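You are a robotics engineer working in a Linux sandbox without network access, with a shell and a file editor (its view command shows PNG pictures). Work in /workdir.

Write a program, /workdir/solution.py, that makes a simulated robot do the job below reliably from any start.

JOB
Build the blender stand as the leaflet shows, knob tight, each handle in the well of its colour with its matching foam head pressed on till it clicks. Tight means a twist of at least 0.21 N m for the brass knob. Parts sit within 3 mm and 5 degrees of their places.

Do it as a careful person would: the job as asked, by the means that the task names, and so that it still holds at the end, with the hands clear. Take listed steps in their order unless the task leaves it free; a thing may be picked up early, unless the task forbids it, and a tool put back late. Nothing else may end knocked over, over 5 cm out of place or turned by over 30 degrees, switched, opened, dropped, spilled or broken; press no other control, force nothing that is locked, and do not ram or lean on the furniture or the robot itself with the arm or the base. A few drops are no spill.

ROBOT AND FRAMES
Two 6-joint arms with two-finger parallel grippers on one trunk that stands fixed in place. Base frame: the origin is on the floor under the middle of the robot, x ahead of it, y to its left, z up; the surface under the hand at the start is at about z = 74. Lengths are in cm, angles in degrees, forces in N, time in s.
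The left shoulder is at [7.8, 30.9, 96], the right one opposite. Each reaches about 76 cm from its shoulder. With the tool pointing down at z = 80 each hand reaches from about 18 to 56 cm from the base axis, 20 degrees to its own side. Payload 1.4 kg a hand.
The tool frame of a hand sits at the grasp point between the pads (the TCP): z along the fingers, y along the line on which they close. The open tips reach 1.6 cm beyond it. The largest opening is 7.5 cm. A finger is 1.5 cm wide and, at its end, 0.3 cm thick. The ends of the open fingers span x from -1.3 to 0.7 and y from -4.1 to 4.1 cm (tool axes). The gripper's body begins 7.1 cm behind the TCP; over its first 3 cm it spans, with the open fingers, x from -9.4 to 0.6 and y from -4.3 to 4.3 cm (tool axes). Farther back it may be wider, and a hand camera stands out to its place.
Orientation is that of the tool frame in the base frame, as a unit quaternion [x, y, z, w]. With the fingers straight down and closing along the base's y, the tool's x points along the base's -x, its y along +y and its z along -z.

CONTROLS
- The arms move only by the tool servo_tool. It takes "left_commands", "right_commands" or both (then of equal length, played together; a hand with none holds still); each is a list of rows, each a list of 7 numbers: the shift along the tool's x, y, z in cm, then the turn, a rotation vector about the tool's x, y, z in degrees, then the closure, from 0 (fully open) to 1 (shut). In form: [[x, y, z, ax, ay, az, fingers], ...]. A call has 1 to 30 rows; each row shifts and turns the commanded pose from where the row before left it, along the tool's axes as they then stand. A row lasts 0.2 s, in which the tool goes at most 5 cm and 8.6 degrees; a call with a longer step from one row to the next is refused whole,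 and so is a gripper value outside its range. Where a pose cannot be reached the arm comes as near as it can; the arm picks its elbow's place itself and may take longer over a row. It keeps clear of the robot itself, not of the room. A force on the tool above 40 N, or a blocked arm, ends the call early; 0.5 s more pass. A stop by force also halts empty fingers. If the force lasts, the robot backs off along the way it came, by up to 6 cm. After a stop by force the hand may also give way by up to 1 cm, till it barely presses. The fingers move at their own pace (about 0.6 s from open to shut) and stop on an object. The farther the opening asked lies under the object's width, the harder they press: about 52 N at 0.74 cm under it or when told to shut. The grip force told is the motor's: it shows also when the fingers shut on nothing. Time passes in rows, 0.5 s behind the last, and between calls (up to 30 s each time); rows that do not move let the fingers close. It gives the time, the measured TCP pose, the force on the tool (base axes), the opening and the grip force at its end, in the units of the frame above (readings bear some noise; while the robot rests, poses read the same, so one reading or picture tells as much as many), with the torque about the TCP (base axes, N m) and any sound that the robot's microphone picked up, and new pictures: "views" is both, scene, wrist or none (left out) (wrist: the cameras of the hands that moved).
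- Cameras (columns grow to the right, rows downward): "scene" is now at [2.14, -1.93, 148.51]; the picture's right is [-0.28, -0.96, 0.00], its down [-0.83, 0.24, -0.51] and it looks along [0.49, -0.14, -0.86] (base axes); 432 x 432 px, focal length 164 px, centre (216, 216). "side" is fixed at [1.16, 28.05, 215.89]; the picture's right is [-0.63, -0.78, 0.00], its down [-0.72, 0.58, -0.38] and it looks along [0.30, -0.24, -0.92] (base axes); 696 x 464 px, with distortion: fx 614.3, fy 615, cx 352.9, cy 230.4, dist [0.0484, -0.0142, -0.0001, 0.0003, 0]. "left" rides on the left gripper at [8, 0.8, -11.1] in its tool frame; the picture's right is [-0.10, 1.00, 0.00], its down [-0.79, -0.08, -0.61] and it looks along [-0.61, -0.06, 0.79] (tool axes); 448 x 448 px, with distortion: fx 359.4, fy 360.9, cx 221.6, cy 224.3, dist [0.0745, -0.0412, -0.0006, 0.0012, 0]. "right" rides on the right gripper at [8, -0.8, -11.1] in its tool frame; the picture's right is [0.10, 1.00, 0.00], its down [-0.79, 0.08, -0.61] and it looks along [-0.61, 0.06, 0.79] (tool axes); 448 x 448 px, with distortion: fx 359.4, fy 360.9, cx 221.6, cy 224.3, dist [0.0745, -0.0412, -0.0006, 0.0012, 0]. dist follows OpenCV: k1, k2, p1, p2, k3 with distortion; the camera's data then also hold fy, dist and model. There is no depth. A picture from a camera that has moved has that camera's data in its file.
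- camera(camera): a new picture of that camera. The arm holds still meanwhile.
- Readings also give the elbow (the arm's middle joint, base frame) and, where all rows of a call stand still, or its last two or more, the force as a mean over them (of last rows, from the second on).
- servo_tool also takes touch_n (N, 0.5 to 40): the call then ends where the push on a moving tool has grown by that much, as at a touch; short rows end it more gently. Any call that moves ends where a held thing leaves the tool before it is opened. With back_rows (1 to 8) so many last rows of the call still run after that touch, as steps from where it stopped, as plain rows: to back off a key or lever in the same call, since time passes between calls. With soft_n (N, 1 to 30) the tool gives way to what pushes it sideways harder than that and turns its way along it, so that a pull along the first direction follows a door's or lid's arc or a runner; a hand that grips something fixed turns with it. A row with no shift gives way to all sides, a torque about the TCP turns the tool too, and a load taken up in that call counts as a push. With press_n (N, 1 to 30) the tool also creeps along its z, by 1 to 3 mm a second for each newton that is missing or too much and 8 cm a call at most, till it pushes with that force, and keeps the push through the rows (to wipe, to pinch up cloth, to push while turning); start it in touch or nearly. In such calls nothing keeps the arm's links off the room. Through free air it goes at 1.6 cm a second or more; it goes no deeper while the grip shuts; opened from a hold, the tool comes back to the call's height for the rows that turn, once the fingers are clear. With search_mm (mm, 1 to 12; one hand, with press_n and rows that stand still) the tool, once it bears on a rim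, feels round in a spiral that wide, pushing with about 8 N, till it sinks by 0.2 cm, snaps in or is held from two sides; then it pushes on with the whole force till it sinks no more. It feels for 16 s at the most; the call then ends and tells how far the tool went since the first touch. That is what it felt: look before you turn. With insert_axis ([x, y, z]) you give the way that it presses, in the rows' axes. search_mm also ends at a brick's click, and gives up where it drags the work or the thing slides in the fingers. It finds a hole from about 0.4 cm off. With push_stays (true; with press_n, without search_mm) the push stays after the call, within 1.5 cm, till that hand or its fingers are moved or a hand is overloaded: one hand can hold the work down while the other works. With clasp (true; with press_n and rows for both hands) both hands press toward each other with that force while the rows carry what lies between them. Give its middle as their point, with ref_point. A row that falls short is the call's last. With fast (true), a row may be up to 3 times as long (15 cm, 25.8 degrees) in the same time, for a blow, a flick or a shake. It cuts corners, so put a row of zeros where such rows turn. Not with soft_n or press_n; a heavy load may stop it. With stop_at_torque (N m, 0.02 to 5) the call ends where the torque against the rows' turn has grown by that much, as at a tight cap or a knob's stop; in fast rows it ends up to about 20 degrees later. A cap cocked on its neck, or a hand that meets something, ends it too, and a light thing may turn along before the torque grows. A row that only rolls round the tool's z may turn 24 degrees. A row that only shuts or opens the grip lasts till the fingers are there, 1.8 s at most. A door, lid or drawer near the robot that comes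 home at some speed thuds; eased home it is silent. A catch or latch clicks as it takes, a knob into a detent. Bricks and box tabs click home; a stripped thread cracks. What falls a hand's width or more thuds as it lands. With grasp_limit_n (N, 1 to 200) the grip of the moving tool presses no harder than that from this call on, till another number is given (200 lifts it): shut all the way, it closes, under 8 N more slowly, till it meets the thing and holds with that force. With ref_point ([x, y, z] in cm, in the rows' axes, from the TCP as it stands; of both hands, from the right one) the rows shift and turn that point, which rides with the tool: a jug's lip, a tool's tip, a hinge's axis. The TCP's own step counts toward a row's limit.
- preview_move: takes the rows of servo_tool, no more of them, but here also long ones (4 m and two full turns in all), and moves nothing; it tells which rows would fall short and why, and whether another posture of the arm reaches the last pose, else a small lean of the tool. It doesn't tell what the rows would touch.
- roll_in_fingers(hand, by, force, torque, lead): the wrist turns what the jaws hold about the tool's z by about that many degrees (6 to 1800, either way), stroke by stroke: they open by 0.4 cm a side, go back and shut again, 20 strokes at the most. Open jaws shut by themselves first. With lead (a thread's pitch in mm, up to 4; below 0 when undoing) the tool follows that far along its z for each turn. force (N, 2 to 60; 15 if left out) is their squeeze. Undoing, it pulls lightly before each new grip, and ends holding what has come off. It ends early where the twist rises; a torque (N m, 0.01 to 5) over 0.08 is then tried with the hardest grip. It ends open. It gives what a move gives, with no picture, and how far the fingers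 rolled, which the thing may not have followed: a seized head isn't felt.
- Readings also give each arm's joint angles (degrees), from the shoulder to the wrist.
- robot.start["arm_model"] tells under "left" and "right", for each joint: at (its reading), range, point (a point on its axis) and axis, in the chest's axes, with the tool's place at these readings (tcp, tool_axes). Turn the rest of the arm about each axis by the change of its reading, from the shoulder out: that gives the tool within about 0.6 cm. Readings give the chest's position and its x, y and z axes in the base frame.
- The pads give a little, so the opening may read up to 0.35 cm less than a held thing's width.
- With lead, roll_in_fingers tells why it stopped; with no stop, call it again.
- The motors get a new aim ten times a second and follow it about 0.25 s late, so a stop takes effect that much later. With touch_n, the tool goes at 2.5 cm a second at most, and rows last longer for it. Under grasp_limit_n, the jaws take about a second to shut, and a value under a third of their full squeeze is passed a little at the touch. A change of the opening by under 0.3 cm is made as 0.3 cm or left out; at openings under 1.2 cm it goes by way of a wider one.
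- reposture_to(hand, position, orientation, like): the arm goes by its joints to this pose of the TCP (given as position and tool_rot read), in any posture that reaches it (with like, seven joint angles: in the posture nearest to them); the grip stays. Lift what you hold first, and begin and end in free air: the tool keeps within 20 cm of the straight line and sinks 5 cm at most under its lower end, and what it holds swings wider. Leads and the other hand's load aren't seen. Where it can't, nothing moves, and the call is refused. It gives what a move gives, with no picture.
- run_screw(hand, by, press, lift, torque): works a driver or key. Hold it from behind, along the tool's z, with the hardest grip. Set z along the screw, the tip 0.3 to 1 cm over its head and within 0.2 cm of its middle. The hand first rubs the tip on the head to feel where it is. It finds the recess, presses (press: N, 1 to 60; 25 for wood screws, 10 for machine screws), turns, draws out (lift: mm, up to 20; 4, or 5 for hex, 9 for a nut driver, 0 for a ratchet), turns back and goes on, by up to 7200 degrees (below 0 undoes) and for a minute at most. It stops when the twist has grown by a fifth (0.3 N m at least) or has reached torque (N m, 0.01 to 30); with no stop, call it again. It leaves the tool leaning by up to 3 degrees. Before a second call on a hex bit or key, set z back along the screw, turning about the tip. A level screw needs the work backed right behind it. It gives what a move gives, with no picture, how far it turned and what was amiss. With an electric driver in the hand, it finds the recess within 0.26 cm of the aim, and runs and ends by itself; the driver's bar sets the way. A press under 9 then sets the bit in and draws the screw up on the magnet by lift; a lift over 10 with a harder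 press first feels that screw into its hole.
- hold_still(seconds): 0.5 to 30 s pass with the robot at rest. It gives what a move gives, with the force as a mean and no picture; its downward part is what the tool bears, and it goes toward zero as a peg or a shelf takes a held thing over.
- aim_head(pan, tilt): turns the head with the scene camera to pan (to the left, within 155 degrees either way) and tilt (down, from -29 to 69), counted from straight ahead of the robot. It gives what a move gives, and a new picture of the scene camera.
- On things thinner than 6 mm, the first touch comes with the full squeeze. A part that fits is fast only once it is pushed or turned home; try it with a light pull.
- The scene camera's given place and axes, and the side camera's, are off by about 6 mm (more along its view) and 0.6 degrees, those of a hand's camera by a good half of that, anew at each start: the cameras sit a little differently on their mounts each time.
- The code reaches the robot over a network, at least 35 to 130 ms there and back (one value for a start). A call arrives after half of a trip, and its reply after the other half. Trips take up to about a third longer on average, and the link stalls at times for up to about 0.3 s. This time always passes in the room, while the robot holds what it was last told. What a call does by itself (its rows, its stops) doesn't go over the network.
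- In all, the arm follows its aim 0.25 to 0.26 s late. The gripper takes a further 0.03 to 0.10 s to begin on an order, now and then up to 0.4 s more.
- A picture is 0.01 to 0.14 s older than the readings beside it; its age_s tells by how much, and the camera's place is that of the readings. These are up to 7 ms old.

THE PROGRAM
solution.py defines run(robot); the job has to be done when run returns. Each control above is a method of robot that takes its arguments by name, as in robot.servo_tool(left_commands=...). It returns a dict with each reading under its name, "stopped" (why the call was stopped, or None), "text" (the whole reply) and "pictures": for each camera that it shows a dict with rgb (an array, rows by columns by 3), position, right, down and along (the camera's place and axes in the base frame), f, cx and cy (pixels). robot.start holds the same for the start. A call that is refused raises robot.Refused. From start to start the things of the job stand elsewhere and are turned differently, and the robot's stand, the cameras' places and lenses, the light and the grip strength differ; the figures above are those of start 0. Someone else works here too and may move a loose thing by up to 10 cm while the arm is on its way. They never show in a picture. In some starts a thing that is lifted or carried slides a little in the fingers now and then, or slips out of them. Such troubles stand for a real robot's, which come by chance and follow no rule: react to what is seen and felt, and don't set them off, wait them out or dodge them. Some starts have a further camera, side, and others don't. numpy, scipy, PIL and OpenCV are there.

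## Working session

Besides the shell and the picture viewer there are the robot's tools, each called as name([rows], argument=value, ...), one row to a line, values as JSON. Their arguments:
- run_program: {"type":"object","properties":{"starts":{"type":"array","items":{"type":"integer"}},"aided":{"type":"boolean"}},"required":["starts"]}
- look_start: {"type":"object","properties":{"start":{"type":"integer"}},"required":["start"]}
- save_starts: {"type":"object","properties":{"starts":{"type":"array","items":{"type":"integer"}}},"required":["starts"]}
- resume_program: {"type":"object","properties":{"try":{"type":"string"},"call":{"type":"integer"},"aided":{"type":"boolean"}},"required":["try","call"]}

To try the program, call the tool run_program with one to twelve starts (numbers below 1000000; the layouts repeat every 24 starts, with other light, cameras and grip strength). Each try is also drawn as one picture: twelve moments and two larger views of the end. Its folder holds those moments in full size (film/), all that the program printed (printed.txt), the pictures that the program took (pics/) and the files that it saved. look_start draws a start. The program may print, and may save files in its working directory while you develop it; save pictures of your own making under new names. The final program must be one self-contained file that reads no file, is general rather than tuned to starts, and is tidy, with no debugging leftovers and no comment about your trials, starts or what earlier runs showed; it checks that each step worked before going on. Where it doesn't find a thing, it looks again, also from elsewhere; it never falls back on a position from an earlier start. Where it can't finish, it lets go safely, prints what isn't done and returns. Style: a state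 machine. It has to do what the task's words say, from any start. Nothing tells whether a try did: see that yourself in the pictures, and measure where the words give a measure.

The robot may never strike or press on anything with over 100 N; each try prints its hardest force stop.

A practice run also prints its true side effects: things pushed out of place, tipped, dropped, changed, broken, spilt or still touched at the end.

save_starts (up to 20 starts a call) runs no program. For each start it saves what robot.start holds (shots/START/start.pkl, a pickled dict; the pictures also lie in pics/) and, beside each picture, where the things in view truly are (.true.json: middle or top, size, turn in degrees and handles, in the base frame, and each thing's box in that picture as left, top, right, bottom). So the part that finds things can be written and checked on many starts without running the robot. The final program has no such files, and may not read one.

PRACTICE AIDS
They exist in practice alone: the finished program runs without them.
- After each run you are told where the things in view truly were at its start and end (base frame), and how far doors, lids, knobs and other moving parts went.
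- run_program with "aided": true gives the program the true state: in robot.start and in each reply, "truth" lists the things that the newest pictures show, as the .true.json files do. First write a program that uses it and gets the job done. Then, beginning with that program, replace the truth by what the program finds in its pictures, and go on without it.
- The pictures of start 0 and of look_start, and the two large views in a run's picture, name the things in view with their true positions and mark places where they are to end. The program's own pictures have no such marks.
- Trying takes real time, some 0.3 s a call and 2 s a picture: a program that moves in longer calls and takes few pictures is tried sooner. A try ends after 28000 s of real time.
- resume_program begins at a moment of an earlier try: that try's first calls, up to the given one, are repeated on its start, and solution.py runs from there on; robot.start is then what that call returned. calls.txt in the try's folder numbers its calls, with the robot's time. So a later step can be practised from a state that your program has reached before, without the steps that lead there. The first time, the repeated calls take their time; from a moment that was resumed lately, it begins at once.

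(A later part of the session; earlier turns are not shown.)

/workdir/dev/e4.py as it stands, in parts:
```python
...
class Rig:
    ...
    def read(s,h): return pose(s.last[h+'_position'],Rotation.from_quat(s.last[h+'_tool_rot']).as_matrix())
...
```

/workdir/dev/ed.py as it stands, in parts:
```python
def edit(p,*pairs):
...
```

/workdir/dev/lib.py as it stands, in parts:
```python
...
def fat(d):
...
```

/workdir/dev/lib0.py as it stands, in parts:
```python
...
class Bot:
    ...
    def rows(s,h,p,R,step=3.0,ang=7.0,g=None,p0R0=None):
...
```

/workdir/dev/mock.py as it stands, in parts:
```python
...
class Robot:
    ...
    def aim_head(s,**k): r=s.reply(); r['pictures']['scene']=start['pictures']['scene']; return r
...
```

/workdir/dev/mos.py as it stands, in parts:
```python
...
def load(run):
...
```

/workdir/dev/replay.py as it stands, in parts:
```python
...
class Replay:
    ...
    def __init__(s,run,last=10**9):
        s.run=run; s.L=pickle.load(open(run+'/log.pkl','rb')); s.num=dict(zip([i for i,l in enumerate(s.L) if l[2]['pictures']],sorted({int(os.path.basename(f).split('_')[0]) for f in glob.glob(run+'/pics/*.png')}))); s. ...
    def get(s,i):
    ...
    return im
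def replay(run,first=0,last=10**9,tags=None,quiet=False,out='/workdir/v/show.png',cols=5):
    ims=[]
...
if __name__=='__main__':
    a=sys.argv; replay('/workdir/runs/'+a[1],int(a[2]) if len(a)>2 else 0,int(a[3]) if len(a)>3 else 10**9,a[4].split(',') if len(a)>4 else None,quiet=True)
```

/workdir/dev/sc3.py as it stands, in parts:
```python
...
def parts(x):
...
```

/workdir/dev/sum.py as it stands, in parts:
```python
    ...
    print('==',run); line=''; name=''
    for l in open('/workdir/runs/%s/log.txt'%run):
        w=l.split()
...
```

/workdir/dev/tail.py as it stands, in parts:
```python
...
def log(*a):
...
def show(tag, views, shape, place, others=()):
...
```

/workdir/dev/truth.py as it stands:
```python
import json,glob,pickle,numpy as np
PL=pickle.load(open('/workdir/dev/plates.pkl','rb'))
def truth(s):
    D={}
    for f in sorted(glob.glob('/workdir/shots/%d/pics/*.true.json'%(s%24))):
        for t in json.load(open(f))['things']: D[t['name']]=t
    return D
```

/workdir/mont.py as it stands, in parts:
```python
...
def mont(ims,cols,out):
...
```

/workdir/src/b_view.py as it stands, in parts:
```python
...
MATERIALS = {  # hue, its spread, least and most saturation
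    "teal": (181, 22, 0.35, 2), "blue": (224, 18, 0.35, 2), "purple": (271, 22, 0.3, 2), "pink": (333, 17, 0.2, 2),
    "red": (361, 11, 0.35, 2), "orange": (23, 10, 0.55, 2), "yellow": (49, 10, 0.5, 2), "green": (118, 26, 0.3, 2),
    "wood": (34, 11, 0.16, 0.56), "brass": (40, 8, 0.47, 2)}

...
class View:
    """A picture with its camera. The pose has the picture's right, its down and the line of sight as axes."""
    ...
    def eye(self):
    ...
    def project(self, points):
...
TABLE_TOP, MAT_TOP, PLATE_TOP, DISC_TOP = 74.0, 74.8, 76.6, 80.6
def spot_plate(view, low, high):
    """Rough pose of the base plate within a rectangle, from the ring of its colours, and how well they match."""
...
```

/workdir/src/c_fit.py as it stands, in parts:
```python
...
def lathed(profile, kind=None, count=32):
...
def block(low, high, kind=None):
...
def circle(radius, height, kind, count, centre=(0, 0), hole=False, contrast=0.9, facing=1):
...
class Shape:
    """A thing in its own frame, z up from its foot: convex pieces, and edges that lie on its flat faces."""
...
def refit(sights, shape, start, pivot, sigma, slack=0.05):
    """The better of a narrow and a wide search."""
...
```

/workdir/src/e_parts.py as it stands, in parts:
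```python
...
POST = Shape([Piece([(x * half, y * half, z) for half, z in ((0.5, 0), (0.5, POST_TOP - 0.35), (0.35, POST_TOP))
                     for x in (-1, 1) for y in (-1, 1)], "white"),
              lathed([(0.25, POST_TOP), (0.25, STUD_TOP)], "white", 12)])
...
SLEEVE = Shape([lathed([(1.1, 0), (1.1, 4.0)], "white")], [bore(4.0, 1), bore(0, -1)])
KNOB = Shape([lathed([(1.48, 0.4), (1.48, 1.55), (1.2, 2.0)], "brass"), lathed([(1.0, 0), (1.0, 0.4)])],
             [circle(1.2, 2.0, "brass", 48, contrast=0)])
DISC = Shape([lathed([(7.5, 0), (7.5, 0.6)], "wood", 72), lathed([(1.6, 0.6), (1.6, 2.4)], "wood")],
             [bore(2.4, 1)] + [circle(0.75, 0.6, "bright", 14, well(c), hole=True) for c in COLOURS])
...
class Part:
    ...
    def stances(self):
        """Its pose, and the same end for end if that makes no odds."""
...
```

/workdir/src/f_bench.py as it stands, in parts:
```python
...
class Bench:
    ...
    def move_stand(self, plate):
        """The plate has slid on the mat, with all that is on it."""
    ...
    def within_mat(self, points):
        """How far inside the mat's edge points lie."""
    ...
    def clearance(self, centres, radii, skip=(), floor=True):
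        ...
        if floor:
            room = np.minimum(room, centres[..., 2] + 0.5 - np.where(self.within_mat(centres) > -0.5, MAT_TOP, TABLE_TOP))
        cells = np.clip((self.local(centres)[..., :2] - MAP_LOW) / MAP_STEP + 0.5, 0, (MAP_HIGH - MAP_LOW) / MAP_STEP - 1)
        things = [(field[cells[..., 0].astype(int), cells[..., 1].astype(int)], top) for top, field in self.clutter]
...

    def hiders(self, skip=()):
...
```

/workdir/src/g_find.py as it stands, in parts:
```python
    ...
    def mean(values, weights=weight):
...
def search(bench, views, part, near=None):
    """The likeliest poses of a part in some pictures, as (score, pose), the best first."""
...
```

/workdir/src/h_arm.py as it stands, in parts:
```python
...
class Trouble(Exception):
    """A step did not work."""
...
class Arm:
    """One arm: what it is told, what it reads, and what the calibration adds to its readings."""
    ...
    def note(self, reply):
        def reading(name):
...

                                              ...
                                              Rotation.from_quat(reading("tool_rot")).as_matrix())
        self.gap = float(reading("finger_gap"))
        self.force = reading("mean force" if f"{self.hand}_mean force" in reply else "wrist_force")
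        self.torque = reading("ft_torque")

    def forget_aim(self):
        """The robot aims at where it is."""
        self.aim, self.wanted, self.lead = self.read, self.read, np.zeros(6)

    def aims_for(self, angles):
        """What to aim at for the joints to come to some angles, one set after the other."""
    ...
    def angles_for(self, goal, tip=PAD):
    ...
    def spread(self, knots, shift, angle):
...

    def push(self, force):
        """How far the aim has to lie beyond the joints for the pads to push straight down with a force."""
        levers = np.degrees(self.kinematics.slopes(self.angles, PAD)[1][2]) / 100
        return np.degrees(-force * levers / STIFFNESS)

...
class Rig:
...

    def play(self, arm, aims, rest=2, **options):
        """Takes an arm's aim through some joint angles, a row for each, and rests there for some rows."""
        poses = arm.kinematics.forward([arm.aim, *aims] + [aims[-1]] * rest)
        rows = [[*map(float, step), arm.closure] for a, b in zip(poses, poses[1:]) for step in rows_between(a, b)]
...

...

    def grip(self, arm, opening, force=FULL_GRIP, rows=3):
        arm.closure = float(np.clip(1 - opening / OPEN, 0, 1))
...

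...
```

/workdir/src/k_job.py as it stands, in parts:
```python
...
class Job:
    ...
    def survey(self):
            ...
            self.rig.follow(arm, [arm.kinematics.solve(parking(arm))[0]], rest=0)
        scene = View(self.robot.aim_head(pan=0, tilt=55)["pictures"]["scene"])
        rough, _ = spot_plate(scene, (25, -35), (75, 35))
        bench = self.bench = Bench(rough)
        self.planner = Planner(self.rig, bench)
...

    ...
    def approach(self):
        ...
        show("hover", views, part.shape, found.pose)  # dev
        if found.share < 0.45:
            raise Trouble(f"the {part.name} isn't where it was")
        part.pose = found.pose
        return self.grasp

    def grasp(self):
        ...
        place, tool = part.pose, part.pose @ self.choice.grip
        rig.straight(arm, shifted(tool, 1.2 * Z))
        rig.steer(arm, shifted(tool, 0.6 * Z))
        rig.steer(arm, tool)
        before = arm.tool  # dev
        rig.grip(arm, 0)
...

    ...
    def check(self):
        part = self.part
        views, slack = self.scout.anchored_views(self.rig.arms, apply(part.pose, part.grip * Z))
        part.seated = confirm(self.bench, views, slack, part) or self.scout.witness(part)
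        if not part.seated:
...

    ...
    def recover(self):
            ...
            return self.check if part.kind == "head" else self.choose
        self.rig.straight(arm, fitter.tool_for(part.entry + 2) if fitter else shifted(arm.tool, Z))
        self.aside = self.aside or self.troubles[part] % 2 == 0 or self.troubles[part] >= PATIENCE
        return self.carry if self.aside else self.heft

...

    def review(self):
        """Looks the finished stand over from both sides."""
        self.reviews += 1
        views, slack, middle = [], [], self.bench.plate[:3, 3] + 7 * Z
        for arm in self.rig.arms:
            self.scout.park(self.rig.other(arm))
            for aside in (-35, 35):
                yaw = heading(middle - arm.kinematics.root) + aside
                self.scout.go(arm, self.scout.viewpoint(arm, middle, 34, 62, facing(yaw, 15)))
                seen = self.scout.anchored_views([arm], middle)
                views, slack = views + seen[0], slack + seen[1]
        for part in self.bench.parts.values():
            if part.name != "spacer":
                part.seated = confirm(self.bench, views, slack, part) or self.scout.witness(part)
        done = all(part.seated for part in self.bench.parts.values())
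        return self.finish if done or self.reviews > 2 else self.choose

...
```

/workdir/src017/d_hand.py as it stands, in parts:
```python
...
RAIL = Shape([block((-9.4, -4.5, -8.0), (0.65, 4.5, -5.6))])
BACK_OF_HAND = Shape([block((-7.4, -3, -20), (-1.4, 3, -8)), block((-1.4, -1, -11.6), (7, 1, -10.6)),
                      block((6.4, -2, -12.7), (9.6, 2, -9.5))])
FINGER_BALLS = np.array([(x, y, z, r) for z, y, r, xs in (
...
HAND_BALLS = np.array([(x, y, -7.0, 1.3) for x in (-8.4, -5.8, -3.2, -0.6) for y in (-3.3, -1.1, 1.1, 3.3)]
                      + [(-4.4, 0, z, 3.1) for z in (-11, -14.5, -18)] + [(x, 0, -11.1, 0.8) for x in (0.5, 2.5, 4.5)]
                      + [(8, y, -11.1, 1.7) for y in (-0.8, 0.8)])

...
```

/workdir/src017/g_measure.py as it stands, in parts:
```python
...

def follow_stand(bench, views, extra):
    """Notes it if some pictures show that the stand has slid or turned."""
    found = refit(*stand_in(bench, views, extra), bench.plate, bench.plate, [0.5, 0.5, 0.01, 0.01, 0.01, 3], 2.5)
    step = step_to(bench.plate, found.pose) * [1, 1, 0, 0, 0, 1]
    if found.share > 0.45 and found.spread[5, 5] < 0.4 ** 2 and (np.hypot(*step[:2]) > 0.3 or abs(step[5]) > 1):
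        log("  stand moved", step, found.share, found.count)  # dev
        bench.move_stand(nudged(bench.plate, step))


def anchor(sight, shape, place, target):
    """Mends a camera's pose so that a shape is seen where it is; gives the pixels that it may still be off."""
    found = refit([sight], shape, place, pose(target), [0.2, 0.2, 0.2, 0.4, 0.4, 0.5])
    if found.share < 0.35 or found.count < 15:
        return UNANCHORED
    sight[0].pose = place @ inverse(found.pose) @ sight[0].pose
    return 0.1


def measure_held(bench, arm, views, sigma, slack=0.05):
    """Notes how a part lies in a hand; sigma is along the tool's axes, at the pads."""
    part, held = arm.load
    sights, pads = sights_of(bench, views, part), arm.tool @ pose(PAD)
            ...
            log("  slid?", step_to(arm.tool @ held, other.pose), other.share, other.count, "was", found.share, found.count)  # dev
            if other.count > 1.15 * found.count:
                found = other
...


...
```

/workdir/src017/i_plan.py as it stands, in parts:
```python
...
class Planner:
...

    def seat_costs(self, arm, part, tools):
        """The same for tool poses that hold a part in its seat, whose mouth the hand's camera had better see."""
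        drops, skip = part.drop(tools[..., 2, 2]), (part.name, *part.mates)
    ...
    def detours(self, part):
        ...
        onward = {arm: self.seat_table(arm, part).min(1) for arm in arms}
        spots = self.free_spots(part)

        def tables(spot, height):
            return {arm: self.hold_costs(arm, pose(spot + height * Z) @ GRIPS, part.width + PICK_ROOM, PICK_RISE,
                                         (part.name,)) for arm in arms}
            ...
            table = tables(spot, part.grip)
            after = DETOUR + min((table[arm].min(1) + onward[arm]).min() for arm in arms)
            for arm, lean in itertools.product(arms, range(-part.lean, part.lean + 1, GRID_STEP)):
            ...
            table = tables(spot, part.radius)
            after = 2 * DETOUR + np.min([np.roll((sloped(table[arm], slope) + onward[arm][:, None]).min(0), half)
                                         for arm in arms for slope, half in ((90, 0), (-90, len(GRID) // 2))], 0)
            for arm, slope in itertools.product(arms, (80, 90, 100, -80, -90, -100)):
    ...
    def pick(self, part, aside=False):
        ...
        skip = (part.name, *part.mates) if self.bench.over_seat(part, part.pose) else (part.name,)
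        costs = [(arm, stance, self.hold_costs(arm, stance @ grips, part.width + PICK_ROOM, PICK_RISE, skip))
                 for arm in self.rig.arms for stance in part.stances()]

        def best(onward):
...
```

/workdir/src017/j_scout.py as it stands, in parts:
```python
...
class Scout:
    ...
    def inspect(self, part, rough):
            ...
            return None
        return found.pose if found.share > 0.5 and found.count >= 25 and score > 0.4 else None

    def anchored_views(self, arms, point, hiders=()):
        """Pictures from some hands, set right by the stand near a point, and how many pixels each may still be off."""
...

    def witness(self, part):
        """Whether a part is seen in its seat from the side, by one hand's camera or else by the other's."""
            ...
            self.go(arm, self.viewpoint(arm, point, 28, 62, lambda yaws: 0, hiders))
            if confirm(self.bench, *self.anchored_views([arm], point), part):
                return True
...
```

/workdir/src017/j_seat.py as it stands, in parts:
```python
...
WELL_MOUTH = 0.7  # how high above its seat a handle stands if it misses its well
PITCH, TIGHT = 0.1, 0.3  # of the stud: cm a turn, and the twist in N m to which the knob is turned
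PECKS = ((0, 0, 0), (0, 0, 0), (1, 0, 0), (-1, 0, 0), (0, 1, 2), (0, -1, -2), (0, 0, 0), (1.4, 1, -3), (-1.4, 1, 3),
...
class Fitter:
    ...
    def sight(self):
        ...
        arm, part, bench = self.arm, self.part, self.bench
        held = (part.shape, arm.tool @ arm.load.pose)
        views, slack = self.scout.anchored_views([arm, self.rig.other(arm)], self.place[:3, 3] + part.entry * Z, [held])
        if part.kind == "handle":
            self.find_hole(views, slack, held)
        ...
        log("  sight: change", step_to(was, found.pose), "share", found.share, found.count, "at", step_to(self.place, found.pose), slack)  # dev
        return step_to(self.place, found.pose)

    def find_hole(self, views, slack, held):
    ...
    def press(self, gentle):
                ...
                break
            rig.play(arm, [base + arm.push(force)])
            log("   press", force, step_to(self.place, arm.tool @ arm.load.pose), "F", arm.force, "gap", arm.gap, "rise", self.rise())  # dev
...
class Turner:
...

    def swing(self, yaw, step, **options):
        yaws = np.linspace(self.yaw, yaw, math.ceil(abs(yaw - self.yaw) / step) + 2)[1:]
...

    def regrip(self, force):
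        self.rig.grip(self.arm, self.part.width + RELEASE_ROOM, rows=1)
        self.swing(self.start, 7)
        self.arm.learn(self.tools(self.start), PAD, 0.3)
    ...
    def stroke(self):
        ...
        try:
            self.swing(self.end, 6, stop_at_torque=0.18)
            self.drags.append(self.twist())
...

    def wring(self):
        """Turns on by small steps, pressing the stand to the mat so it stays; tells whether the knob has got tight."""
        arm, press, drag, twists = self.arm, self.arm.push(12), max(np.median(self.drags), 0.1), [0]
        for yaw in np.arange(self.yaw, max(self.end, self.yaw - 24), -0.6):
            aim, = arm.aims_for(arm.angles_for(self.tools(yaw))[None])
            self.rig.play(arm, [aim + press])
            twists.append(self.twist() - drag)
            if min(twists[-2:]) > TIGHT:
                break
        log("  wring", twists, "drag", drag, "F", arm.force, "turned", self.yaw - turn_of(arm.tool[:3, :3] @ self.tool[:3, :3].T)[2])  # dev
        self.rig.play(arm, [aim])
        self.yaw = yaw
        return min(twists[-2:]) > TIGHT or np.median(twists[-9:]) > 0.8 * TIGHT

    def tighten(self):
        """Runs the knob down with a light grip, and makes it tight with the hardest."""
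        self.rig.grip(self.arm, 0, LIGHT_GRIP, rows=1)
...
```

```bash
cd /workdir/dev; cat > tk.py <<'EOF'
from replay import *
import lib
G=vars(lib)
D=pickle.load(open('../k17.pkl','rb'))+pickle.load(open('../k16.pkl','rb'))
MATERIALS['gold']=(40,12,0.25,2)
def knob(kind,sheen,low=False):
    prof=[(1.48, 0.4), (1.48, 1.55), (1.2, 2.0)] if not low else [(1.25,0.2),(1.48, 0.45), (1.48, 1.55), (1.2, 2.0)]
    return Shape([lathed(prof, kind), lathed([(1.0, 0), (1.0, 0.4)])],[circle(1.2, 2.0, kind, 48, contrast=0)],sheen=sheen)
V={'old':knob('brass',0),'sheen':knob('brass',.5),'gold':knob('gold',0),'gold+sheen':knob('gold',.5),'low':knob('gold',.5,True)}
tot={k:[] for k in V}; ims=[]
for run,n,tag,views,place,tool,slack,plate in D:
    vs=[fat(d) for d in views]; s=''
    for k,sh in V.items():
        sights=[(v,v.hands+[(POST,plate)]*(tag!='check')) for v in vs]
        if tool is not None: f=refit(sights,sh,place,tool@pose(PAD),[0.15,0.15,0.15,2,3,2] if tag=='held' else [.3,.3,.3,3,4,3],slack)
        else: f=refit(sights,sh,place,place@pose(Z),[.4,.4,.3,1.5,1.5,1.5],1.0)
        d=apply(f.pose,Z)-apply(place,Z); a=angle_between(f.pose[:3,2],place[:3,2]); tot[k].append((f.share,np.linalg.norm(d),a))
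        s+=' | %.2f %3d %.2f %2.0f'%(f.share,f.count,np.linalg.norm(d),a)
    if tool is not None: print(run[4:],n,tag,s)
for k in V: print(k,np.mean(tot[k],0))
EOF
python tk.py
```

```text
start6 223 held  | 0.89  76 0.08  0 | 1.00  85 0.09  0 | 0.94  80 0.09  0 | 1.00  85 0.09  0 | 0.88  76 0.22  0
start6 228 sight  | 0.75  75 0.23  1 | 0.86  89 0.22  1 | 0.75  77 0.22  1 | 0.87  90 0.22  1 | 0.75  78 0.22  1
start6 233 sight  | 0.71  76 0.17  1 | 0.82  91 0.12  2 | 0.69  74 0.16  1 | 0.82  91 0.13  2 | 0.71  80 0.15  1
start6 240 sight  | 0.68  76 0.13  0 | 0.84  93 0.13  1 | 0.67  74 0.13  0 | 0.80  89 0.13  1 | 0.73  83 0.13  0
start15 259 held  | 0.81  72 0.12  1 | 0.86  77 0.13  1 | 0.82  75 0.13  1 | 0.84  75 0.13  1 | 0.89  80 0.13  1
start15 287 held  | 0.85  72 0.13  0 | 0.99  85 0.13  0 | 0.99  85 0.12  0 | 0.98  84 0.12  0 | 0.98  85 0.20  0
start15 293 sight  | 0.53  55 0.22  1 | 0.92  96 0.22  1 | 0.78  81 0.22  1 | 0.92  95 0.22  1 | 0.80  84 0.26  1
start15 297 sight  | 0.50  52 0.16  1 | 0.86  90 0.27  1 | 0.73  76 0.23  1 | 0.88  91 0.17  1 | 0.83  88 0.33  1
start36 238 held  | 0.22  19 0.09  4 | 0.95  82 0.09  1 | 0.86  74 0.10  1 | 0.89  78 0.09  1 | 0.88  78 0.29  1
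start36 243 sight  | 0.26  30 0.30  3 | 0.93 105 0.13  1 | 0.76  86 0.14  1 | 0.93 105 0.13  1 | 0.77  89 0.14  1
start36 249 sight  | 0.42  32 0.56  8 | 0.96 107 0.18  1 | 0.81  92 0.19  1 | 0.96 107 0.18  1 | 0.81  92 0.18  1
start36 258 sight  | 0.44  34 0.65  7 | 0.70  79 0.23  3 | 0.78  89 0.26  1 | 0.95 107 0.26  1 | 0.80  93 0.26  1
start36 376 held  | 0.92  79 0.15  9 | 0.93  81 0.15  9 | 0.79  69 0.14  9 | 0.89  77 0.14  9 | 0.88  77 0.13  9
start36 379 sight  | 0.86  92 0.35 10 | 0.87  94 0.35 10 | 0.81  85 0.29 10 | 0.81  87 0.34 10 | 0.86  92 0.25 10
start36 383 sight  | 0.78  81 0.22 10 | 0.81  86 0.09 10 | 0.71  75 0.22 10 | 0.81  84 0.08 11 | 0.82  83 0.29 10
start0 268 held  | 0.93  80 0.05  1 | 0.94  81 0.07  1 | 0.95  82 0.05  1 | 0.95  82 0.06  1 | 1.00  87 0.17  1
start0 273 sight  | 0.72  93 0.26  0 | 0.94 118 0.23  0 | 0.87 114 0.23  0 | 0.94 118 0.23  0 | 0.86 111 0.23  0
start0 276 sight  | 0.70  89 0.13  0 | 0.92 118 0.12  0 | 0.82 102 0.12  0 | 0.88 111 0.12  0 | 0.83 101 0.12  0
start13 221 held  | 0.94  82 0.24  0 | 0.97  84 0.25  0 | 0.95  83 0.24  0 | 0.97  84 0.25  0 | 0.90  79 0.27  1
start13 226 sight  | 0.81  83 0.27  0 | 0.89  91 0.30  0 | 0.80  82 0.29  0 | 0.84  86 0.29  0 | 0.80  83 0.27  0
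start13 230 sight  | 0.77  79 0.30  1 | 0.83  86 0.30  0 | 0.78  80 0.31  0 | 0.83  85 0.30  0 | 0.77  80 0.31  0
start18 214 held  | 0.98  85 0.16  1 | 0.98  85 0.16  1 | 0.98  85 0.16  1 | 0.98  85 0.17  1 | 0.94  83 0.21  1
start18 219 sight  | 0.77  82 0.31  1 | 0.86  89 0.28  0 | 0.81  85 0.27  0 | 0.86  90 0.28  0 | 0.85  89 0.30  0
start18 222 sight  | 0.81  89 0.24  0 | 0.86  96 0.24  0 | 0.80  86 0.24  0 | 0.85  94 0.24  1 | 0.85  94 0.25  0
start20 232 held  | 0.97  83 0.07  1 | 0.94  81 0.07  1 | 0.95  82 0.07  1 | 0.95  82 0.06  1 | 0.93  81 0.07  1
start20 238 sight  | 0.66  83 0.41  1 | 0.83 104 0.28  1 | 0.80  97 0.27  1 | 0.85 104 0.27  1 | 0.79 100 0.28  1
start20 242 sight  | 0.72  91 0.27  1 | 0.81 102 0.25  1 | 0.77  98 0.24  0 | 0.81 103 0.24  1 | 0.78 100 0.24  1
start4 213 held  | 0.87  78 0.21  1 | 0.88  78 0.24  0 | 0.90  81 0.25  1 | 0.89  80 0.25  1 | 0.87  80 0.32  1
start4 218 sight  | 0.72  86 0.35  0 | 0.85  99 0.45  1 | 0.81  87 0.43  0 | 0.90  96 0.46  1 | 0.82  88 0.43  0
start4 223 sight  | 0.71  91 0.24  1 | 0.91 113 0.36  0 | 0.87 103 0.36  0 | 0.93 111 0.37  0 | 0.82  98 0.38  0
start9 210 held  | 0.74  64 0.14  0 | 0.91  78 0.09  1 | 0.79  68 0.09  1 | 0.85  73 0.08  1 | 0.84  73 0.12  1
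start9 239 held  | 0.91  80 0.14  1 | 0.90  80 0.18  1 | 0.88  78 0.19  1 | 0.90  80 0.18  1 | 0.94  85 0.27  1
start9 245 sight  | 0.74  90 0.19  0 | 0.86 100 0.22  0 | 0.77  92 0.21  0 | 0.85  99 0.22  0 | 0.81  96 0.24  0
start9 250 sight  | 0.72  87 0.21  1 | 0.82  99 0.21  1 | 0.71  86 0.24  1 | 0.81  99 0.23  0 | 0.76  93 0.24  0
old [0.73 0.16 1.44]
sheen [0.85 0.18 1.41]
gold [0.78 0.16 1.18]
gold+sheen [0.85 0.18 1.41]
low [0.83 0.2  1.39]
```

```bash
cd /workdir/dev; cat > tcam.py <<'EOF'
from replay import *
import lib
G=vars(lib)
run=sys.argv[1]; R=Replay('/workdir/runs/'+run); L=R.L
m=re.search(r'plate .*\[\[(.*?)\] \[(.*?)\]\]',open('/workdir/runs/%s/log.txt'%run).read()); off={h:np.array(m.group(i+1).split(),float) for i,h in enumerate(HANDS)}
arms={h:Arm(h,R.start) for h in HANDS}; ims=[]
C=pose([8.55,0,-11.8],about(Y,-37.6))
for a in sys.argv[2:]:
    n,c=a.split(':'); n=int(n); c={'l':'left','r':'right'}[c]; o=HANDS[1-HANDS.index(c)]; r=R.get(n)
    for h in HANDS: arms[h].note(r); arms[h].offsets=off[h]
    v=View(r['pictures'][c]); v.pose=arms[c].tool@arms[c].mount; T=arms[o].tool
    p=v.project(apply(T,C[:3,3])); print(n,p,np.linalg.norm(apply(T,C[:3,3])-v.eye))
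    im=cv2.resize((255*(v.rgb[...,::-1]/255.)**.6).astype('uint8'),None,fx=1.5,fy=1.5,interpolation=cv2.INTER_CUBIC)
    for hs,col in ((1.05,(0,255,255)),(2.1,(255,0,255))):
        pts=np.array([[x,y+.85*SIDE[o],z] for x in (-hs,hs) for y in (-hs,hs) for z in (-hs,hs)])
        cv2.polylines(im,[cv2.convexHull((v.project(apply(T@C,pts))*1.5).astype(np.int32))],True,col,1)
    ims.append(im[::-1,::-1].copy())
mont(ims,2,'/workdir/v/show.png')
EOF
python tcam.py 017_start15 1023:l 998:l 1048:r 1023:r; grep -n "found" ../runs/017_start15/log.txt | cut -c1-80
```

```text
1023 [21.44 61.72] 30.45644046676087
998 [ 18.06 133.79] 29.138630210512883
1048 [779.43 359.17] 30.836090678304384
1023 [784.   359.32] 30.96700840513181
3:  52 found disc 0.94 [57.86 -27.06 76.00] 0.00
4:  52 found blue handle 0.86 [57.81 9.90 78.97] 0.00
5:  52 found red handle 0.76 [67.96 25.90 79.05] 0.00
6:  52 found yellow handle 0.78 [44.80 12.82 79.17] 0.00
7:  52 found spacer 0.90 [55.67 19.43 76.60] 0.00
8:  52 found teal head 0.89 [39.31 -28.28 75.94] 0.00
9:  52 found blue head 0.84 [61.11 -43.93 75.28] 0.00
10:  52 found purple head 0.82 [36.15 -9.35 75.80] 0.00
11:  52 found pink head 0.84 [37.29 -33.62 75.91] 0.00
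12:  52 found red head 0.87 [44.67 -19.80 75.92] 0.00
13:  52 found orange head 0.89 [44.74 -25.07 75.80] 0.00
14:  52 found yellow head 0.94 [41.47 -10.77 75.80] 0.00
15:  52 found green head 0.83 [36.01 -2.25 75.80] 0.00
16:  52 found sleeve 0.73 [67.75 11.96 76.64] 0.00
17:  52 found teal handle 0.70 [58.95 26.18 78.95] 0.00
18:  52 found purple handle 0.70 [56.51 14.74 78.94] 0.00
19:  52 found pink handle 0.71 [34.95 9.07 78.74] 0.00
20:  52 found orange handle 0.42 [36.28 29.86 79.17] 0.00
21:  52 found green handle 0.58 [35.58 23.77 79.17] 0.00
22:  52 found knob 0.40 [63.27 11.28 75.62] 0.00
```

View /workdir/v/show.png

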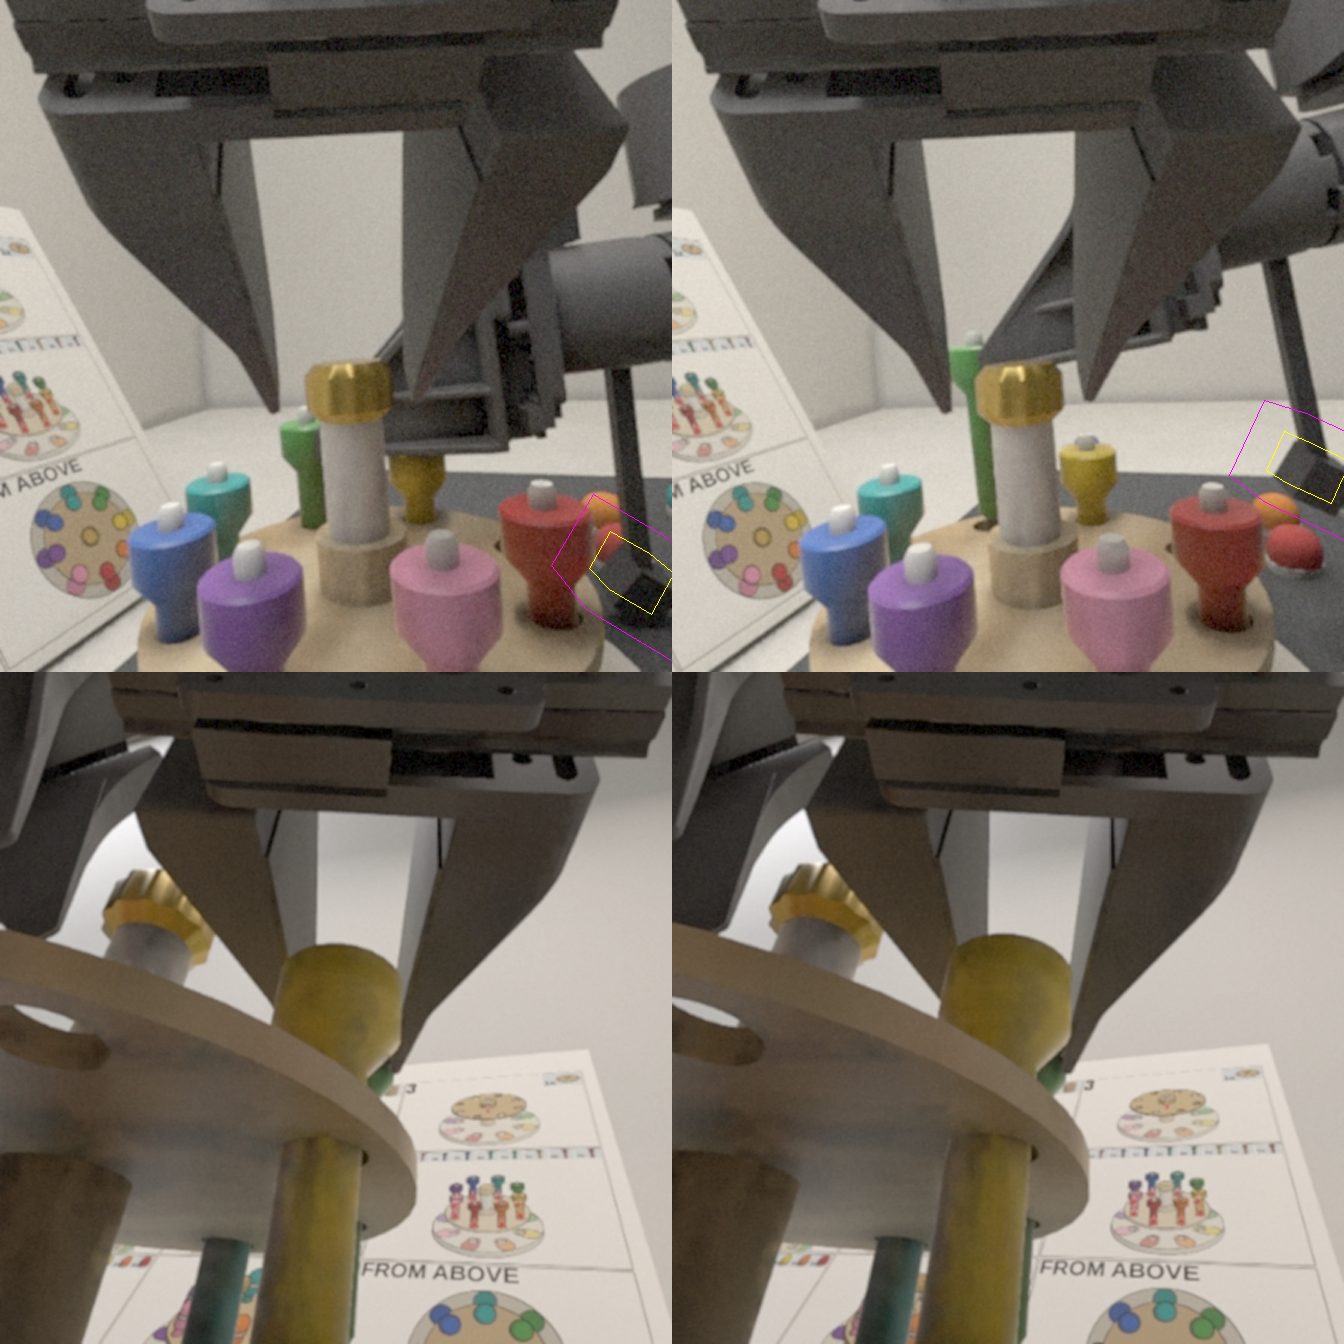

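```bash
cd /workdir/dev; python - <<'EOF'
from ed import edit
edit('b_view.py','''"wood": (34, 11, 0.16, 0.56), "brass": (40, 8, 0.47, 2)}''','''"wood": (34, 11, 0.16, 0.56), "brass": (40, 8, 0.47, 2), "shining brass": (40, 12, 0.25, 2)}''')
edit('e_parts.py',('KNOB = Shape(','DISC = Shape('),
'''KNOB = Shape([lathed([(1.48, 0.4), (1.48, 1.55), (1.2, 2.0)], "shining brass"), lathed([(1.0, 0), (1.0, 0.4)])],
             [circle(1.2, 2.0, "shining brass", 48, contrast=0)], sheen=0.5)
''')
edit('d_hand.py',
'''block((-1.4, -1, -11.6), (7, 1, -10.6)),
                      block((6.4, -2, -12.7), (9.6, 2, -9.5))])''','''block((-1.4, -1, -12.3), (7.5, 1, -11.1)),
                      block((7, -2, -13.3), (10.1, 2, -10.3))])''',
'''[(x, 0, -11.1, 0.8) for x in (0.5, 2.5, 4.5)]
                      + [(8, y, -11.1, 1.7) for y in (-0.8, 0.8)])''','''[(x, 0, -11.7, 1.2) for x in (0, 2, 4, 6)]
                      + [(8.55, y, -11.8, 2.2) for y in (-0.85, 0.85)])''')
edit('f_bench.py',
'''            room = np.minimum(room, centres[..., 2] + 0.5 - np.where(self.within_mat(centres) > -0.5, MAT_TOP, TABLE_TOP))
''','''            height = centres[..., 2] - np.where(self.within_mat(centres) > -0.5, MAT_TOP, TABLE_TOP)
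            room = np.minimum(room, height + np.maximum(radii / 2, 0.5))
''')
edit('g_measure.py',
('def follow_stand(','def anchor('),
'''def follow_stand(bench, views, extra):
    """Notes it if some pictures show that the stand has slid or turned."""
    def seen_near(plate):
        sights, stand = stand_in(bench, views, extra)
        return refit(sights, stand, plate, plate, [0.5, 0.5, 0.01, 0.01, 0.01, 3], 2.5)

    for _ in range(3):
        found = seen_near(bench.plate)
        if found.share < 0.55:
            spots = [spot_plate(view, bench.plate[:2, 3] - 12, bench.plate[:2, 3] + 12) for view in views]
            others = [seen_near(plate) for plate, score in spots if score > 2]
            log("  stand sought", found.share, found.count, [score for _, score in spots], [[f.share, f.count, step_to(bench.plate, f.pose)] for f in others])  # dev
            found = max([found] + [other for other in others if other.share > 0.55], key=lambda option: option.count)
        step = step_to(bench.plate, found.pose) * [1, 1, 0, 0, 0, 1]
        if found.share < 0.45 or found.spread[5, 5] > 0.4 ** 2 or np.hypot(*step[:2]) < 0.3 and abs(step[5]) < 1:
            return
        log("  stand moved", step, found.share, found.count)  # dev
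        bench.move_stand(nudged(bench.plate, step))


''',
'''            if other.count > 1.15 * found.count:''','''            if other.share > 0.6 and other.count > 1.15 * found.count:''')
edit('h_arm.py',
'''        self.gap = float(reading("finger_gap"))
''','''        self.posture, self.gap = reading("joint angles"), float(reading("finger_gap"))
''',
'''        """The robot aims at where it is."""
        self.aim, self.wanted, self.lead = self.read, self.read, np.zeros(6)
''','''        """At the start and after a stop the robot aims at about where it is."""
        self.aim, self.wanted, self.lead, self.adrift = self.read, self.read, np.zeros(6), True
''',
'''    def play(self, arm, aims, rest=2, **options):
        """Takes an arm's aim through some joint angles, a row for each, and rests there for some rows."""
''','''    def fix_aim(self, arm):
        """Rows are steps from the robot's aim, so it has to be known exactly: sets it to where the arm is."""
        tool = arm.kinematics.forward(arm.read)
        try:
            reply = self.robot.reposture_to(hand=arm.hand, position=tool[:3, 3].tolist(), like=arm.posture.tolist(),
                                            orientation=Rotation.from_matrix(tool[:3, :3]).as_quat().tolist())
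        except self.robot.Refused:
            log("  aim not fixed")  # dev
            return
        arm.aim, arm.adrift = arm.read, bool(reply["stopped"])
        arm.note(reply)

    def play(self, arm, aims, rest=2, **options):
        """Takes an arm's aim through some joint angles, a row for each, and rests there for some rows."""
        if arm.adrift:
            self.fix_aim(arm)
''',
'''    def grip(self, arm, opening''','''    def settle(self, arm, goal):
        """Steers in free air till the pads are at a pose."""
        for _ in range(5):
            if np.linalg.norm(apply(arm.tool, PAD) - apply(goal, PAD)) < 0.25:
                return
            self.steer(arm, goal, learn=0.5)
        raise Trouble(f"the {arm.hand} hand doesn't get where it should")

    def grip(self, arm, opening''')
edit('i_plan.py',
'''        spots = self.free_spots(part)

        def tables''','''        spots = self.free_spots(part)
        standing, lying = (DETOUR + 4, DETOUR + 1) if part.kind == "handle" else (DETOUR, 2 * DETOUR)

        def tables''',
'after = DETOUR + min(','after = standing + min(',
'''after = 2 * DETOUR + np.min([np.roll((sloped(table[arm], slope) + onward[arm][:, None]).min(0), half)
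                                         for arm''','''after = lying + np.min([np.roll((sloped(table[arm], slope) + onward[arm][:, None]).min(0), half)
                                    for arm''',
'''        costs = [(arm, stance, self.hold_costs(arm, stance @ grips, part.width + PICK_ROOM, PICK_RISE, skip))
                 for arm in self.rig.arms for stance in part.stances()]
''','''        costs = [(arm, stance, self.pick_costs(arm, part, stance @ grips, skip))
                 for arm in self.rig.arms for stance in part.stances()]
''',
'''    def seat_costs(self, arm, part, tools):
        """The same for tool poses that hold a part in its seat, whose mouth the hand's camera had better see."""''',
'''    def pick_costs(self, arm, part, tools, skip):
        """The same for tool poses that take a part, which the hand's camera had better see before."""
        costs = self.hold_costs(arm, tools, part.width + PICK_ROOM, PICK_RISE, skip)
        ok = costs < 4 * DETOUR
        if ok.any():
            eyes = (tools[ok] @ arm.mount)[:, :3, 3] + PICK_RISE * Z
            costs[ok] += 2.5 * hidden(self.bench.hiders((*skip, "post")), apply(part.pose, part.grip * Z), eyes, 0.5)
        return costs

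    def seat_costs(self, arm, part, tools):
        """The same for tool poses that hold a part in its seat, whose mouth the hand's camera had better see."""''')
edit('j_scout.py',
'''        return found.pose if found.share > 0.5 and found.count >= 25 and score > 0.4 else None
''','''        return found.pose if found.share > 0.5 and found.count >= 25 and score > max(0.4, 1.1 - found.share) else None
''',
('    def anchored_views(','    def witness('),
'''    def anchored(self, views, point, hiders=()):
        """Some pictures, set right by the stand near a point, and how many pixels each may still be off."""
        follow_stand(self.bench, views, hiders)
        sights, stand = stand_in(self.bench, views, hiders)
        return views, [anchor(sight, stand, self.bench.plate, point) for sight in sights]

''','''*self.anchored_views([arm], point), part)''','''*self.anchored(self.rig.look(arm), point), part)''')
edit('j_seat.py',
'''PITCH, TIGHT = 0.1, 0.3 ''','''PITCH, TIGHT = 0.1, 0.35 ''',
'''        held = (part.shape, arm.tool @ arm.load.pose)
        views, slack = self.scout.anchored_views([arm, self.rig.other(arm)], self.place[:3, 3] + part.entry * Z, [held])
''','''        held, planned = (part.shape, arm.tool @ arm.load.pose), self.tool_for(0)
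        views, slack = self.scout.anchored(self.rig.look(arm, self.rig.other(arm)), self.place[:3, 3] + part.entry * Z, [held])
''',
'''        return step_to(self.place, found.pose)
''','''        change = step_to(planned, self.tool_for(0))
        shift, angle = np.linalg.norm(change[:3]), np.linalg.norm(change[3:])
        cramped = angle > 3 and not np.isfinite(self.scout.planner.seat_costs(arm, part, self.tool_for(0)[None])[0])
        if shift > 1.8 or angle > 12 or cramped:
            raise Trouble(f"the {part.name} or the stand has shifted")
        return step_to(self.place, found.pose)
''',
('    def swing(self, yaw','    def regrip('),
'''    def swing(self, yaw, step, force=0, **options):
        """Turns the hand about the stud. Pressing down with a force keeps the stand from turning along."""
        arm, yaws = self.arm, np.linspace(self.yaw, yaw, math.ceil(abs(yaw - self.yaw) / step) + 2)[1:]
        knots = arm.spread([arm.angles, *arm.kinematics.solve(self.tools(yaws))[0]], 1.0, step)
        aims = [aim + arm.push(force, angles) for aim, angles in zip([arm.aim] + arm.aims_for(knots[1:]), knots)]
        try:
            self.rig.play(arm, aims[:1] * bool(force) + aims, **options)
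        finally:
            self.yaw = turn_of(arm.tool[:3, :3] @ self.tool[:3, :3].T)[2]

''',
'''        self.rig.grip(self.arm, self.part.width + RELEASE_ROOM, rows=1)
        self.swing(self.start, 7)''','''        self.rig.play(self.arm, self.arm.aims_for(self.arm.angles_for(self.tools(self.yaw))[None]), 0)
        self.rig.grip(self.arm, self.part.width + RELEASE_ROOM, rows=1)
        self.swing(self.start, 7)''',
'''self.swing(self.end, 6, stop_at_torque=0.18)''','''self.swing(self.end, 6, 12, stop_at_torque=0.16)''',
('    def wring(self):','    def tighten('),
'''    def wring(self):
        """Turns on by small steps while pressing hard; tells whether the knob has got tight."""
        arm, press, drag, twists = self.arm, self.arm.push(26, self.arm.angles), max(np.median(self.drags), 0.1), [0]
        self.rig.play(arm, [arm.aim + press * share for share in (0.4, 0.7, 1)])
        for yaw in np.arange(self.yaw, max(self.end, self.yaw - 26), -0.7):
            aim, = arm.aims_for(arm.angles_for(self.tools(yaw))[None])
            self.rig.play(arm, [aim + press])
            twists.append(self.twist() - drag)
            if min(twists[-2:]) > TIGHT:
                break
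        log("  wring", twists, "drag", drag, "F", arm.force, "turned", self.yaw - turn_of(arm.tool[:3, :3] @ self.tool[:3, :3].T)[2], "miss", step_to(self.tools(yaw), arm.tool))  # dev
        self.rig.play(arm, [aim + press / 2, aim])
        self.yaw = yaw
        return min(twists[-2:]) > TIGHT or np.median(twists[-9:]) > 0.8 * TIGHT

''',
'''rig.play(arm, [base + arm.push(force)])''','''rig.play(arm, [base + arm.push(force, arm.angles)])''')
edit('h_arm.py',
'''    def push(self, force):
        """How far the aim has to lie beyond the joints for the pads to push straight down with a force."""
        levers = np.degrees(self.kinematics.slopes(self.angles, PAD)[1][2]) / 100''','''    def push(self, force, angles):
        """How far the aim has to lie beyond some joint angles for the pads to push straight down with a force."""
        levers = np.degrees(self.kinematics.slopes(angles, PAD)[1][2]) / 100''')
edit('k_job.py',
'''        scene = View(self.robot.aim_head(pan=0, tilt=55)["pictures"]["scene"])
        rough, _ = spot_plate(scene, (25, -35), (75, 35))
''','''        for pan, tilt in ((0, 55), (-20, 45), (20, 45), (0, 65)):
            rough, score = spot_plate(View(self.robot.aim_head(pan=pan, tilt=tilt)["pictures"]["scene"]), (25, -35), (75, 35))
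            if score > 2:
                break
        else:
            raise Trouble("the base plate is nowhere to be seen")
''',
'''        if found.share < 0.45:
            raise Trouble(f"the {part.name} isn't where it was")
        part.pose = found.pose
        return self.grasp
''','''        if found.share > 0.45 and found.count >= 15:
            part.pose = found.pose
        elif not hidden(self.bench.hiders((part.name, "post")), apply(part.pose, part.grip * Z), views[0].eye[None], 0.5)[0]:
            raise Trouble(f"the {part.name} isn't where it was")
        return self.grasp
''',
'''        rig.straight(arm, shifted(tool, 1.2 * Z))
        rig.steer(arm, shifted(tool, 0.6 * Z))
        rig.steer(arm, tool)
''','''        rig.straight(arm, shifted(tool, 2.8 * Z))
        rig.settle(arm, shifted(tool, 2.8 * Z))
        for rise in (2, 1.2, 0.6):
            rig.steer(arm, shifted(tool, rise * Z))
            if arm.force[2] > 9:
                rig.straight(arm, shifted(arm.tool, 3 * Z))
                raise Trouble(f"the hand met something on its way to the {part.name}")
        rig.steer(arm, tool)
''',
'''        views, slack = self.scout.anchored_views(self.rig.arms, apply(part.pose, part.grip * Z))
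''','''        views, slack = self.scout.anchored(self.rig.look(*self.rig.arms), apply(part.pose, part.grip * Z))
''',
'''        self.rig.straight(arm, fitter.tool_for(part.entry + 2) if fitter else shifted(arm.tool, Z))
''','''        self.rig.straight(arm, shifted(arm.tool, max(part.entry + 2 - fitter.rise() if fitter else 0, 1) * Z))
''',
('    def review(self):','        done = all('),
'''    def review(self):
        """Looks the finished stand over from both sides. The heads vouch for what lies under them."""
        self.reviews += 1
        views, middle = [], self.bench.plate[:3, 3] + 7 * Z
        for arm in self.rig.arms:
            self.scout.park(self.rig.other(arm))
            for aside in (-35, 35):
                views.append(self.scout.look_at(arm, middle, 34, 62, facing(heading(middle - arm.kinematics.root) + aside, 15)))
        views, slack = self.scout.anchored(views, middle)
        for part in self.bench.parts.values():
            if part.kind == "head":
                part.seated = confirm(self.bench, views, slack, part) or self.scout.witness(part)
''')
EOF
cat > tsp.py <<'EOF'
from lib import *
for run in sorted(glob.glob('/workdir/runs/01[567]_*')):
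    fs=sorted(glob.glob(run+'/pics/*_scene.png'))
    if len(fs)<2: continue
    import json; f=fs[1]; d=json.load(open(f[:-4]+'.json')); d['rgb']=cv2.imread(f)[...,::-1].copy()
    p,s=spot_plate(View(d),(25,-35),(75,35)); p2,s2=spot_plate(View(d),(25,25),(75,35)); print(run[-11:],p[:2,3],round(s,2),round(s2,2))
EOF
python tsp.py; cat mock.py | head -90
```

```text
015_start13 [ 46.6 -12.2] 4.29 1.0
015_start18 [45.8 -2.2] 4.88 1.69
015_start20 [51.8  1.8] 5.41 2.26
/015_start3 [51.  -8.2] 4.45 1.0
/015_start7 [45.8  1.4] 6.45 1.84
/015_start9 [51.   2.6] 5.6 1.89
/016_start0 [46.2 -7.4] 6.15 1.94
016_start13 [ 46.6 -12.2] 4.36 1.0
016_start18 [45.8 -2.2] 4.97 1.74
016_start20 [51.8  1.8] 5.41 2.22
/016_start4 [46.6 -6.6] 5.76 1.72
/016_start9 [51.   2.6] 5.6 1.89
017_start15 [56.6 -2.6] 4.85 1.75
017_start19 [51.8 -6.6] 5.97 1.97
017_start21 [47.4 -7. ] 5.53 1.25
017_start23 [45.4 -7. ] 5.67 1.47
017_start25 [55.8 -6.6] 4.49 1.83
017_start34 [50.6  8.6] 5.36 1.11
017_start35 [50.6 -2.2] 4.74 1.52
017_start36 [47.   1.8] 4.82 1.29
017_start41 [ 46.2 -12.2] 4.33 1.92
017_start46 [ 56.6 -10.2] 5.57 1.0
/017_start5 [46.6 -7. ] 6.66 1.82
/017_start6 [55.8 -1.4] 5.22 1.96
# kinematic mock: exercises the motion/state code with perfect vision
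import mos, lib
from mos import *
import random
G=lib.__dict__
s=int(sys.argv[1]); random.seed(s); FAIL=float(sys.argv[2]) if len(sys.argv)>2 else 0
start=pickle.load(open('/workdir/shots/%d/start.pkl'%s,'rb'))
class Robot:
    class Refused(Exception): pass
    def __init__(s):
        s.start=start; s.kin={h:Kinematics(h,start['arm_model'][h]) for h in HANDS}
        s.cmd={h:rd(start,h) for h in HANDS}; s.gap={h:7.5 for h in HANDS}; s.t=0; s.job=None; s.tq=0; s.n=0; s.miss=0
    def reply(s,views=False,stopped=None,text=''):
        r={'stopped':stopped,'text':text,'t':s.t,'pictures':{}}
        for h in HANDS:
            T=s.cmd[h].copy(); F=np.array([0,0,1.5]); j=s.job; tq=0
            if j and j.fitter and j.arm.hand==h and j.arm.load:
                z=(T@j.arm.load.pose)[2,3]-j.fitter.place[2,3]
                floor=0.6-min(s.tq,2150)/3600 if j.part.kind=='knob' else 0.3 if j.part.kind=='head' and not getattr(j.part,'snapped',0) else 0
                if s.miss and np.linalg.norm((T@j.arm.load.pose)[:2,3]-j.fitter.place[:2,3])<1: floor=j.part.entry
                if z<floor:
                    T[2,3]+=floor-z; F[2]+=17*(floor-z)
                    if j.part.kind=='head' and F[2]>11 and floor<0.4 and floor>0: j.part.snapped=1; r['text']+=' sound: snap'
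                if z>j.part.entry+0.6: s.miss=random.random()<FAIL
                if j.part.kind=='knob' and s.tq>2100: tq=min((s.tq-2100)*0.05,0.5)
            q,m=s.kin[h].solve(T)
            if m<-2.2: r['text']+=' out of reach'
            a=np.zeros(7); a[[0,1,3,4,5,6]]=q*s.kin[h].sign+[0,0,0,0,90,0]
            r.update({h+'_joint angles':a,h+'_position':T[:3,3],h+'_tool_rot':Rotation.from_matrix(T[:3,:3]).as_quat(),h+'_finger_gap':s.gap[h],h+'_wrist_force':F,h+'_ft_torque':[0,0,0.08+tq]})
            if views: r['pictures'][h]=start['pictures'][h]
        return r
    def aim_head(s,**k): r=s.reply(); r['pictures']['scene']=start['pictures']['scene']; return r
    def servo_tool(s,views=None,stop_at_torque=None,**k):
        s.n+=1; stopped=None
        for h in HANDS:
            rows=k.get(h+'_commands')
            if not rows: continue
            assert len(rows)<=30
            for row in rows:
                assert np.linalg.norm(row[:3])<=5 and np.linalg.norm(row[3:6])<=8.6 and 0<=row[6]<=1
                old=s.cmd[h]; s.cmd[h]=nudged(old,np.array(row[:6])); s.t+=0.2
                s.gap[h]=7.5*(1-row[6]) if row[6]<1 else s.job.part.width-0.1
                if row[6]==1 and s.job.part.kind=='knob' and s.job.fitter and s.job.fitter.rise()<1:
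                    s.tq-=turn_of(s.cmd[h][:3,:3]@old[:3,:3].T)[2]
                    if stop_at_torque and s.tq>2102: stopped='torque'; break
        s.t+=0.6
        return s.reply(views,stopped)
b0=PL[s][:2,3]; B=pose([round((b0[0]-46)/5)*5+46,round((b0[1]+2)/5)*5-2,76.6])
def take_stock(b,views):
    b.clutter=[]; b.mat=np.array([[-21.5,-34],[12.8,34]]); b.leaflet=B@pose([16.5,0,-2.6],about(Y,30))
    for n,(T,tilt,h) in true_parts(s,B).items():
        if n not in b.parts: continue
        p=b.parts[n]; R_=T[:3,:3]@about(Y,tilt if tilt>35 else 0); p.pose=pose(T[:3,3]-R_[:,2]*p.height/2,R_)
    for p in b.parts.values():
        if p.pose is None: p.pose=pose(Planner(rob.job.rig,b).free_spots(p)[0])
def fit(sights,shape,start,pivot,sigma,spans=0,slack=0.05):
    assert len(np.ones(len(sights))*slack)==len(sights)
    return Fit(start,1.0,200,np.eye(6)*1e-4)
G.update(take_stock=take_stock,fit=fit,spot_plate=lambda *a:(B,8),sight_plate=lambda *a:None,calibrate=lambda *a:B,
  likeness=lambda v,p,f,a:np.ones(len(f)),keyed=lambda p,pl,v:pl,bore_seen=lambda *a:True,
  polish=lambda b,v,p,f,a,s:(1,f,a),search_at=lambda b,v,p,seed,sl:(1,p.pose[:3,3],p.pose[:3,2]) if p.pose is not None else (1,seed,Z))
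DEV['file']=open('/tmp/mock%d.txt'%s,'w')
rob=Robot(); job=Job(rob); rob.job=job
G['print']=lambda *a,**k: __builtins__.print(*a,**k) if k else (log('PRINT',*a),__builtins__.print(*a))
t0=time.time(); job.run(); __builtins__.print('sim',rob.t,'calls',rob.n,'cpu',time.time()-t0)
if len(sys.argv)>3: exec(open(sys.argv[3]).read())
```

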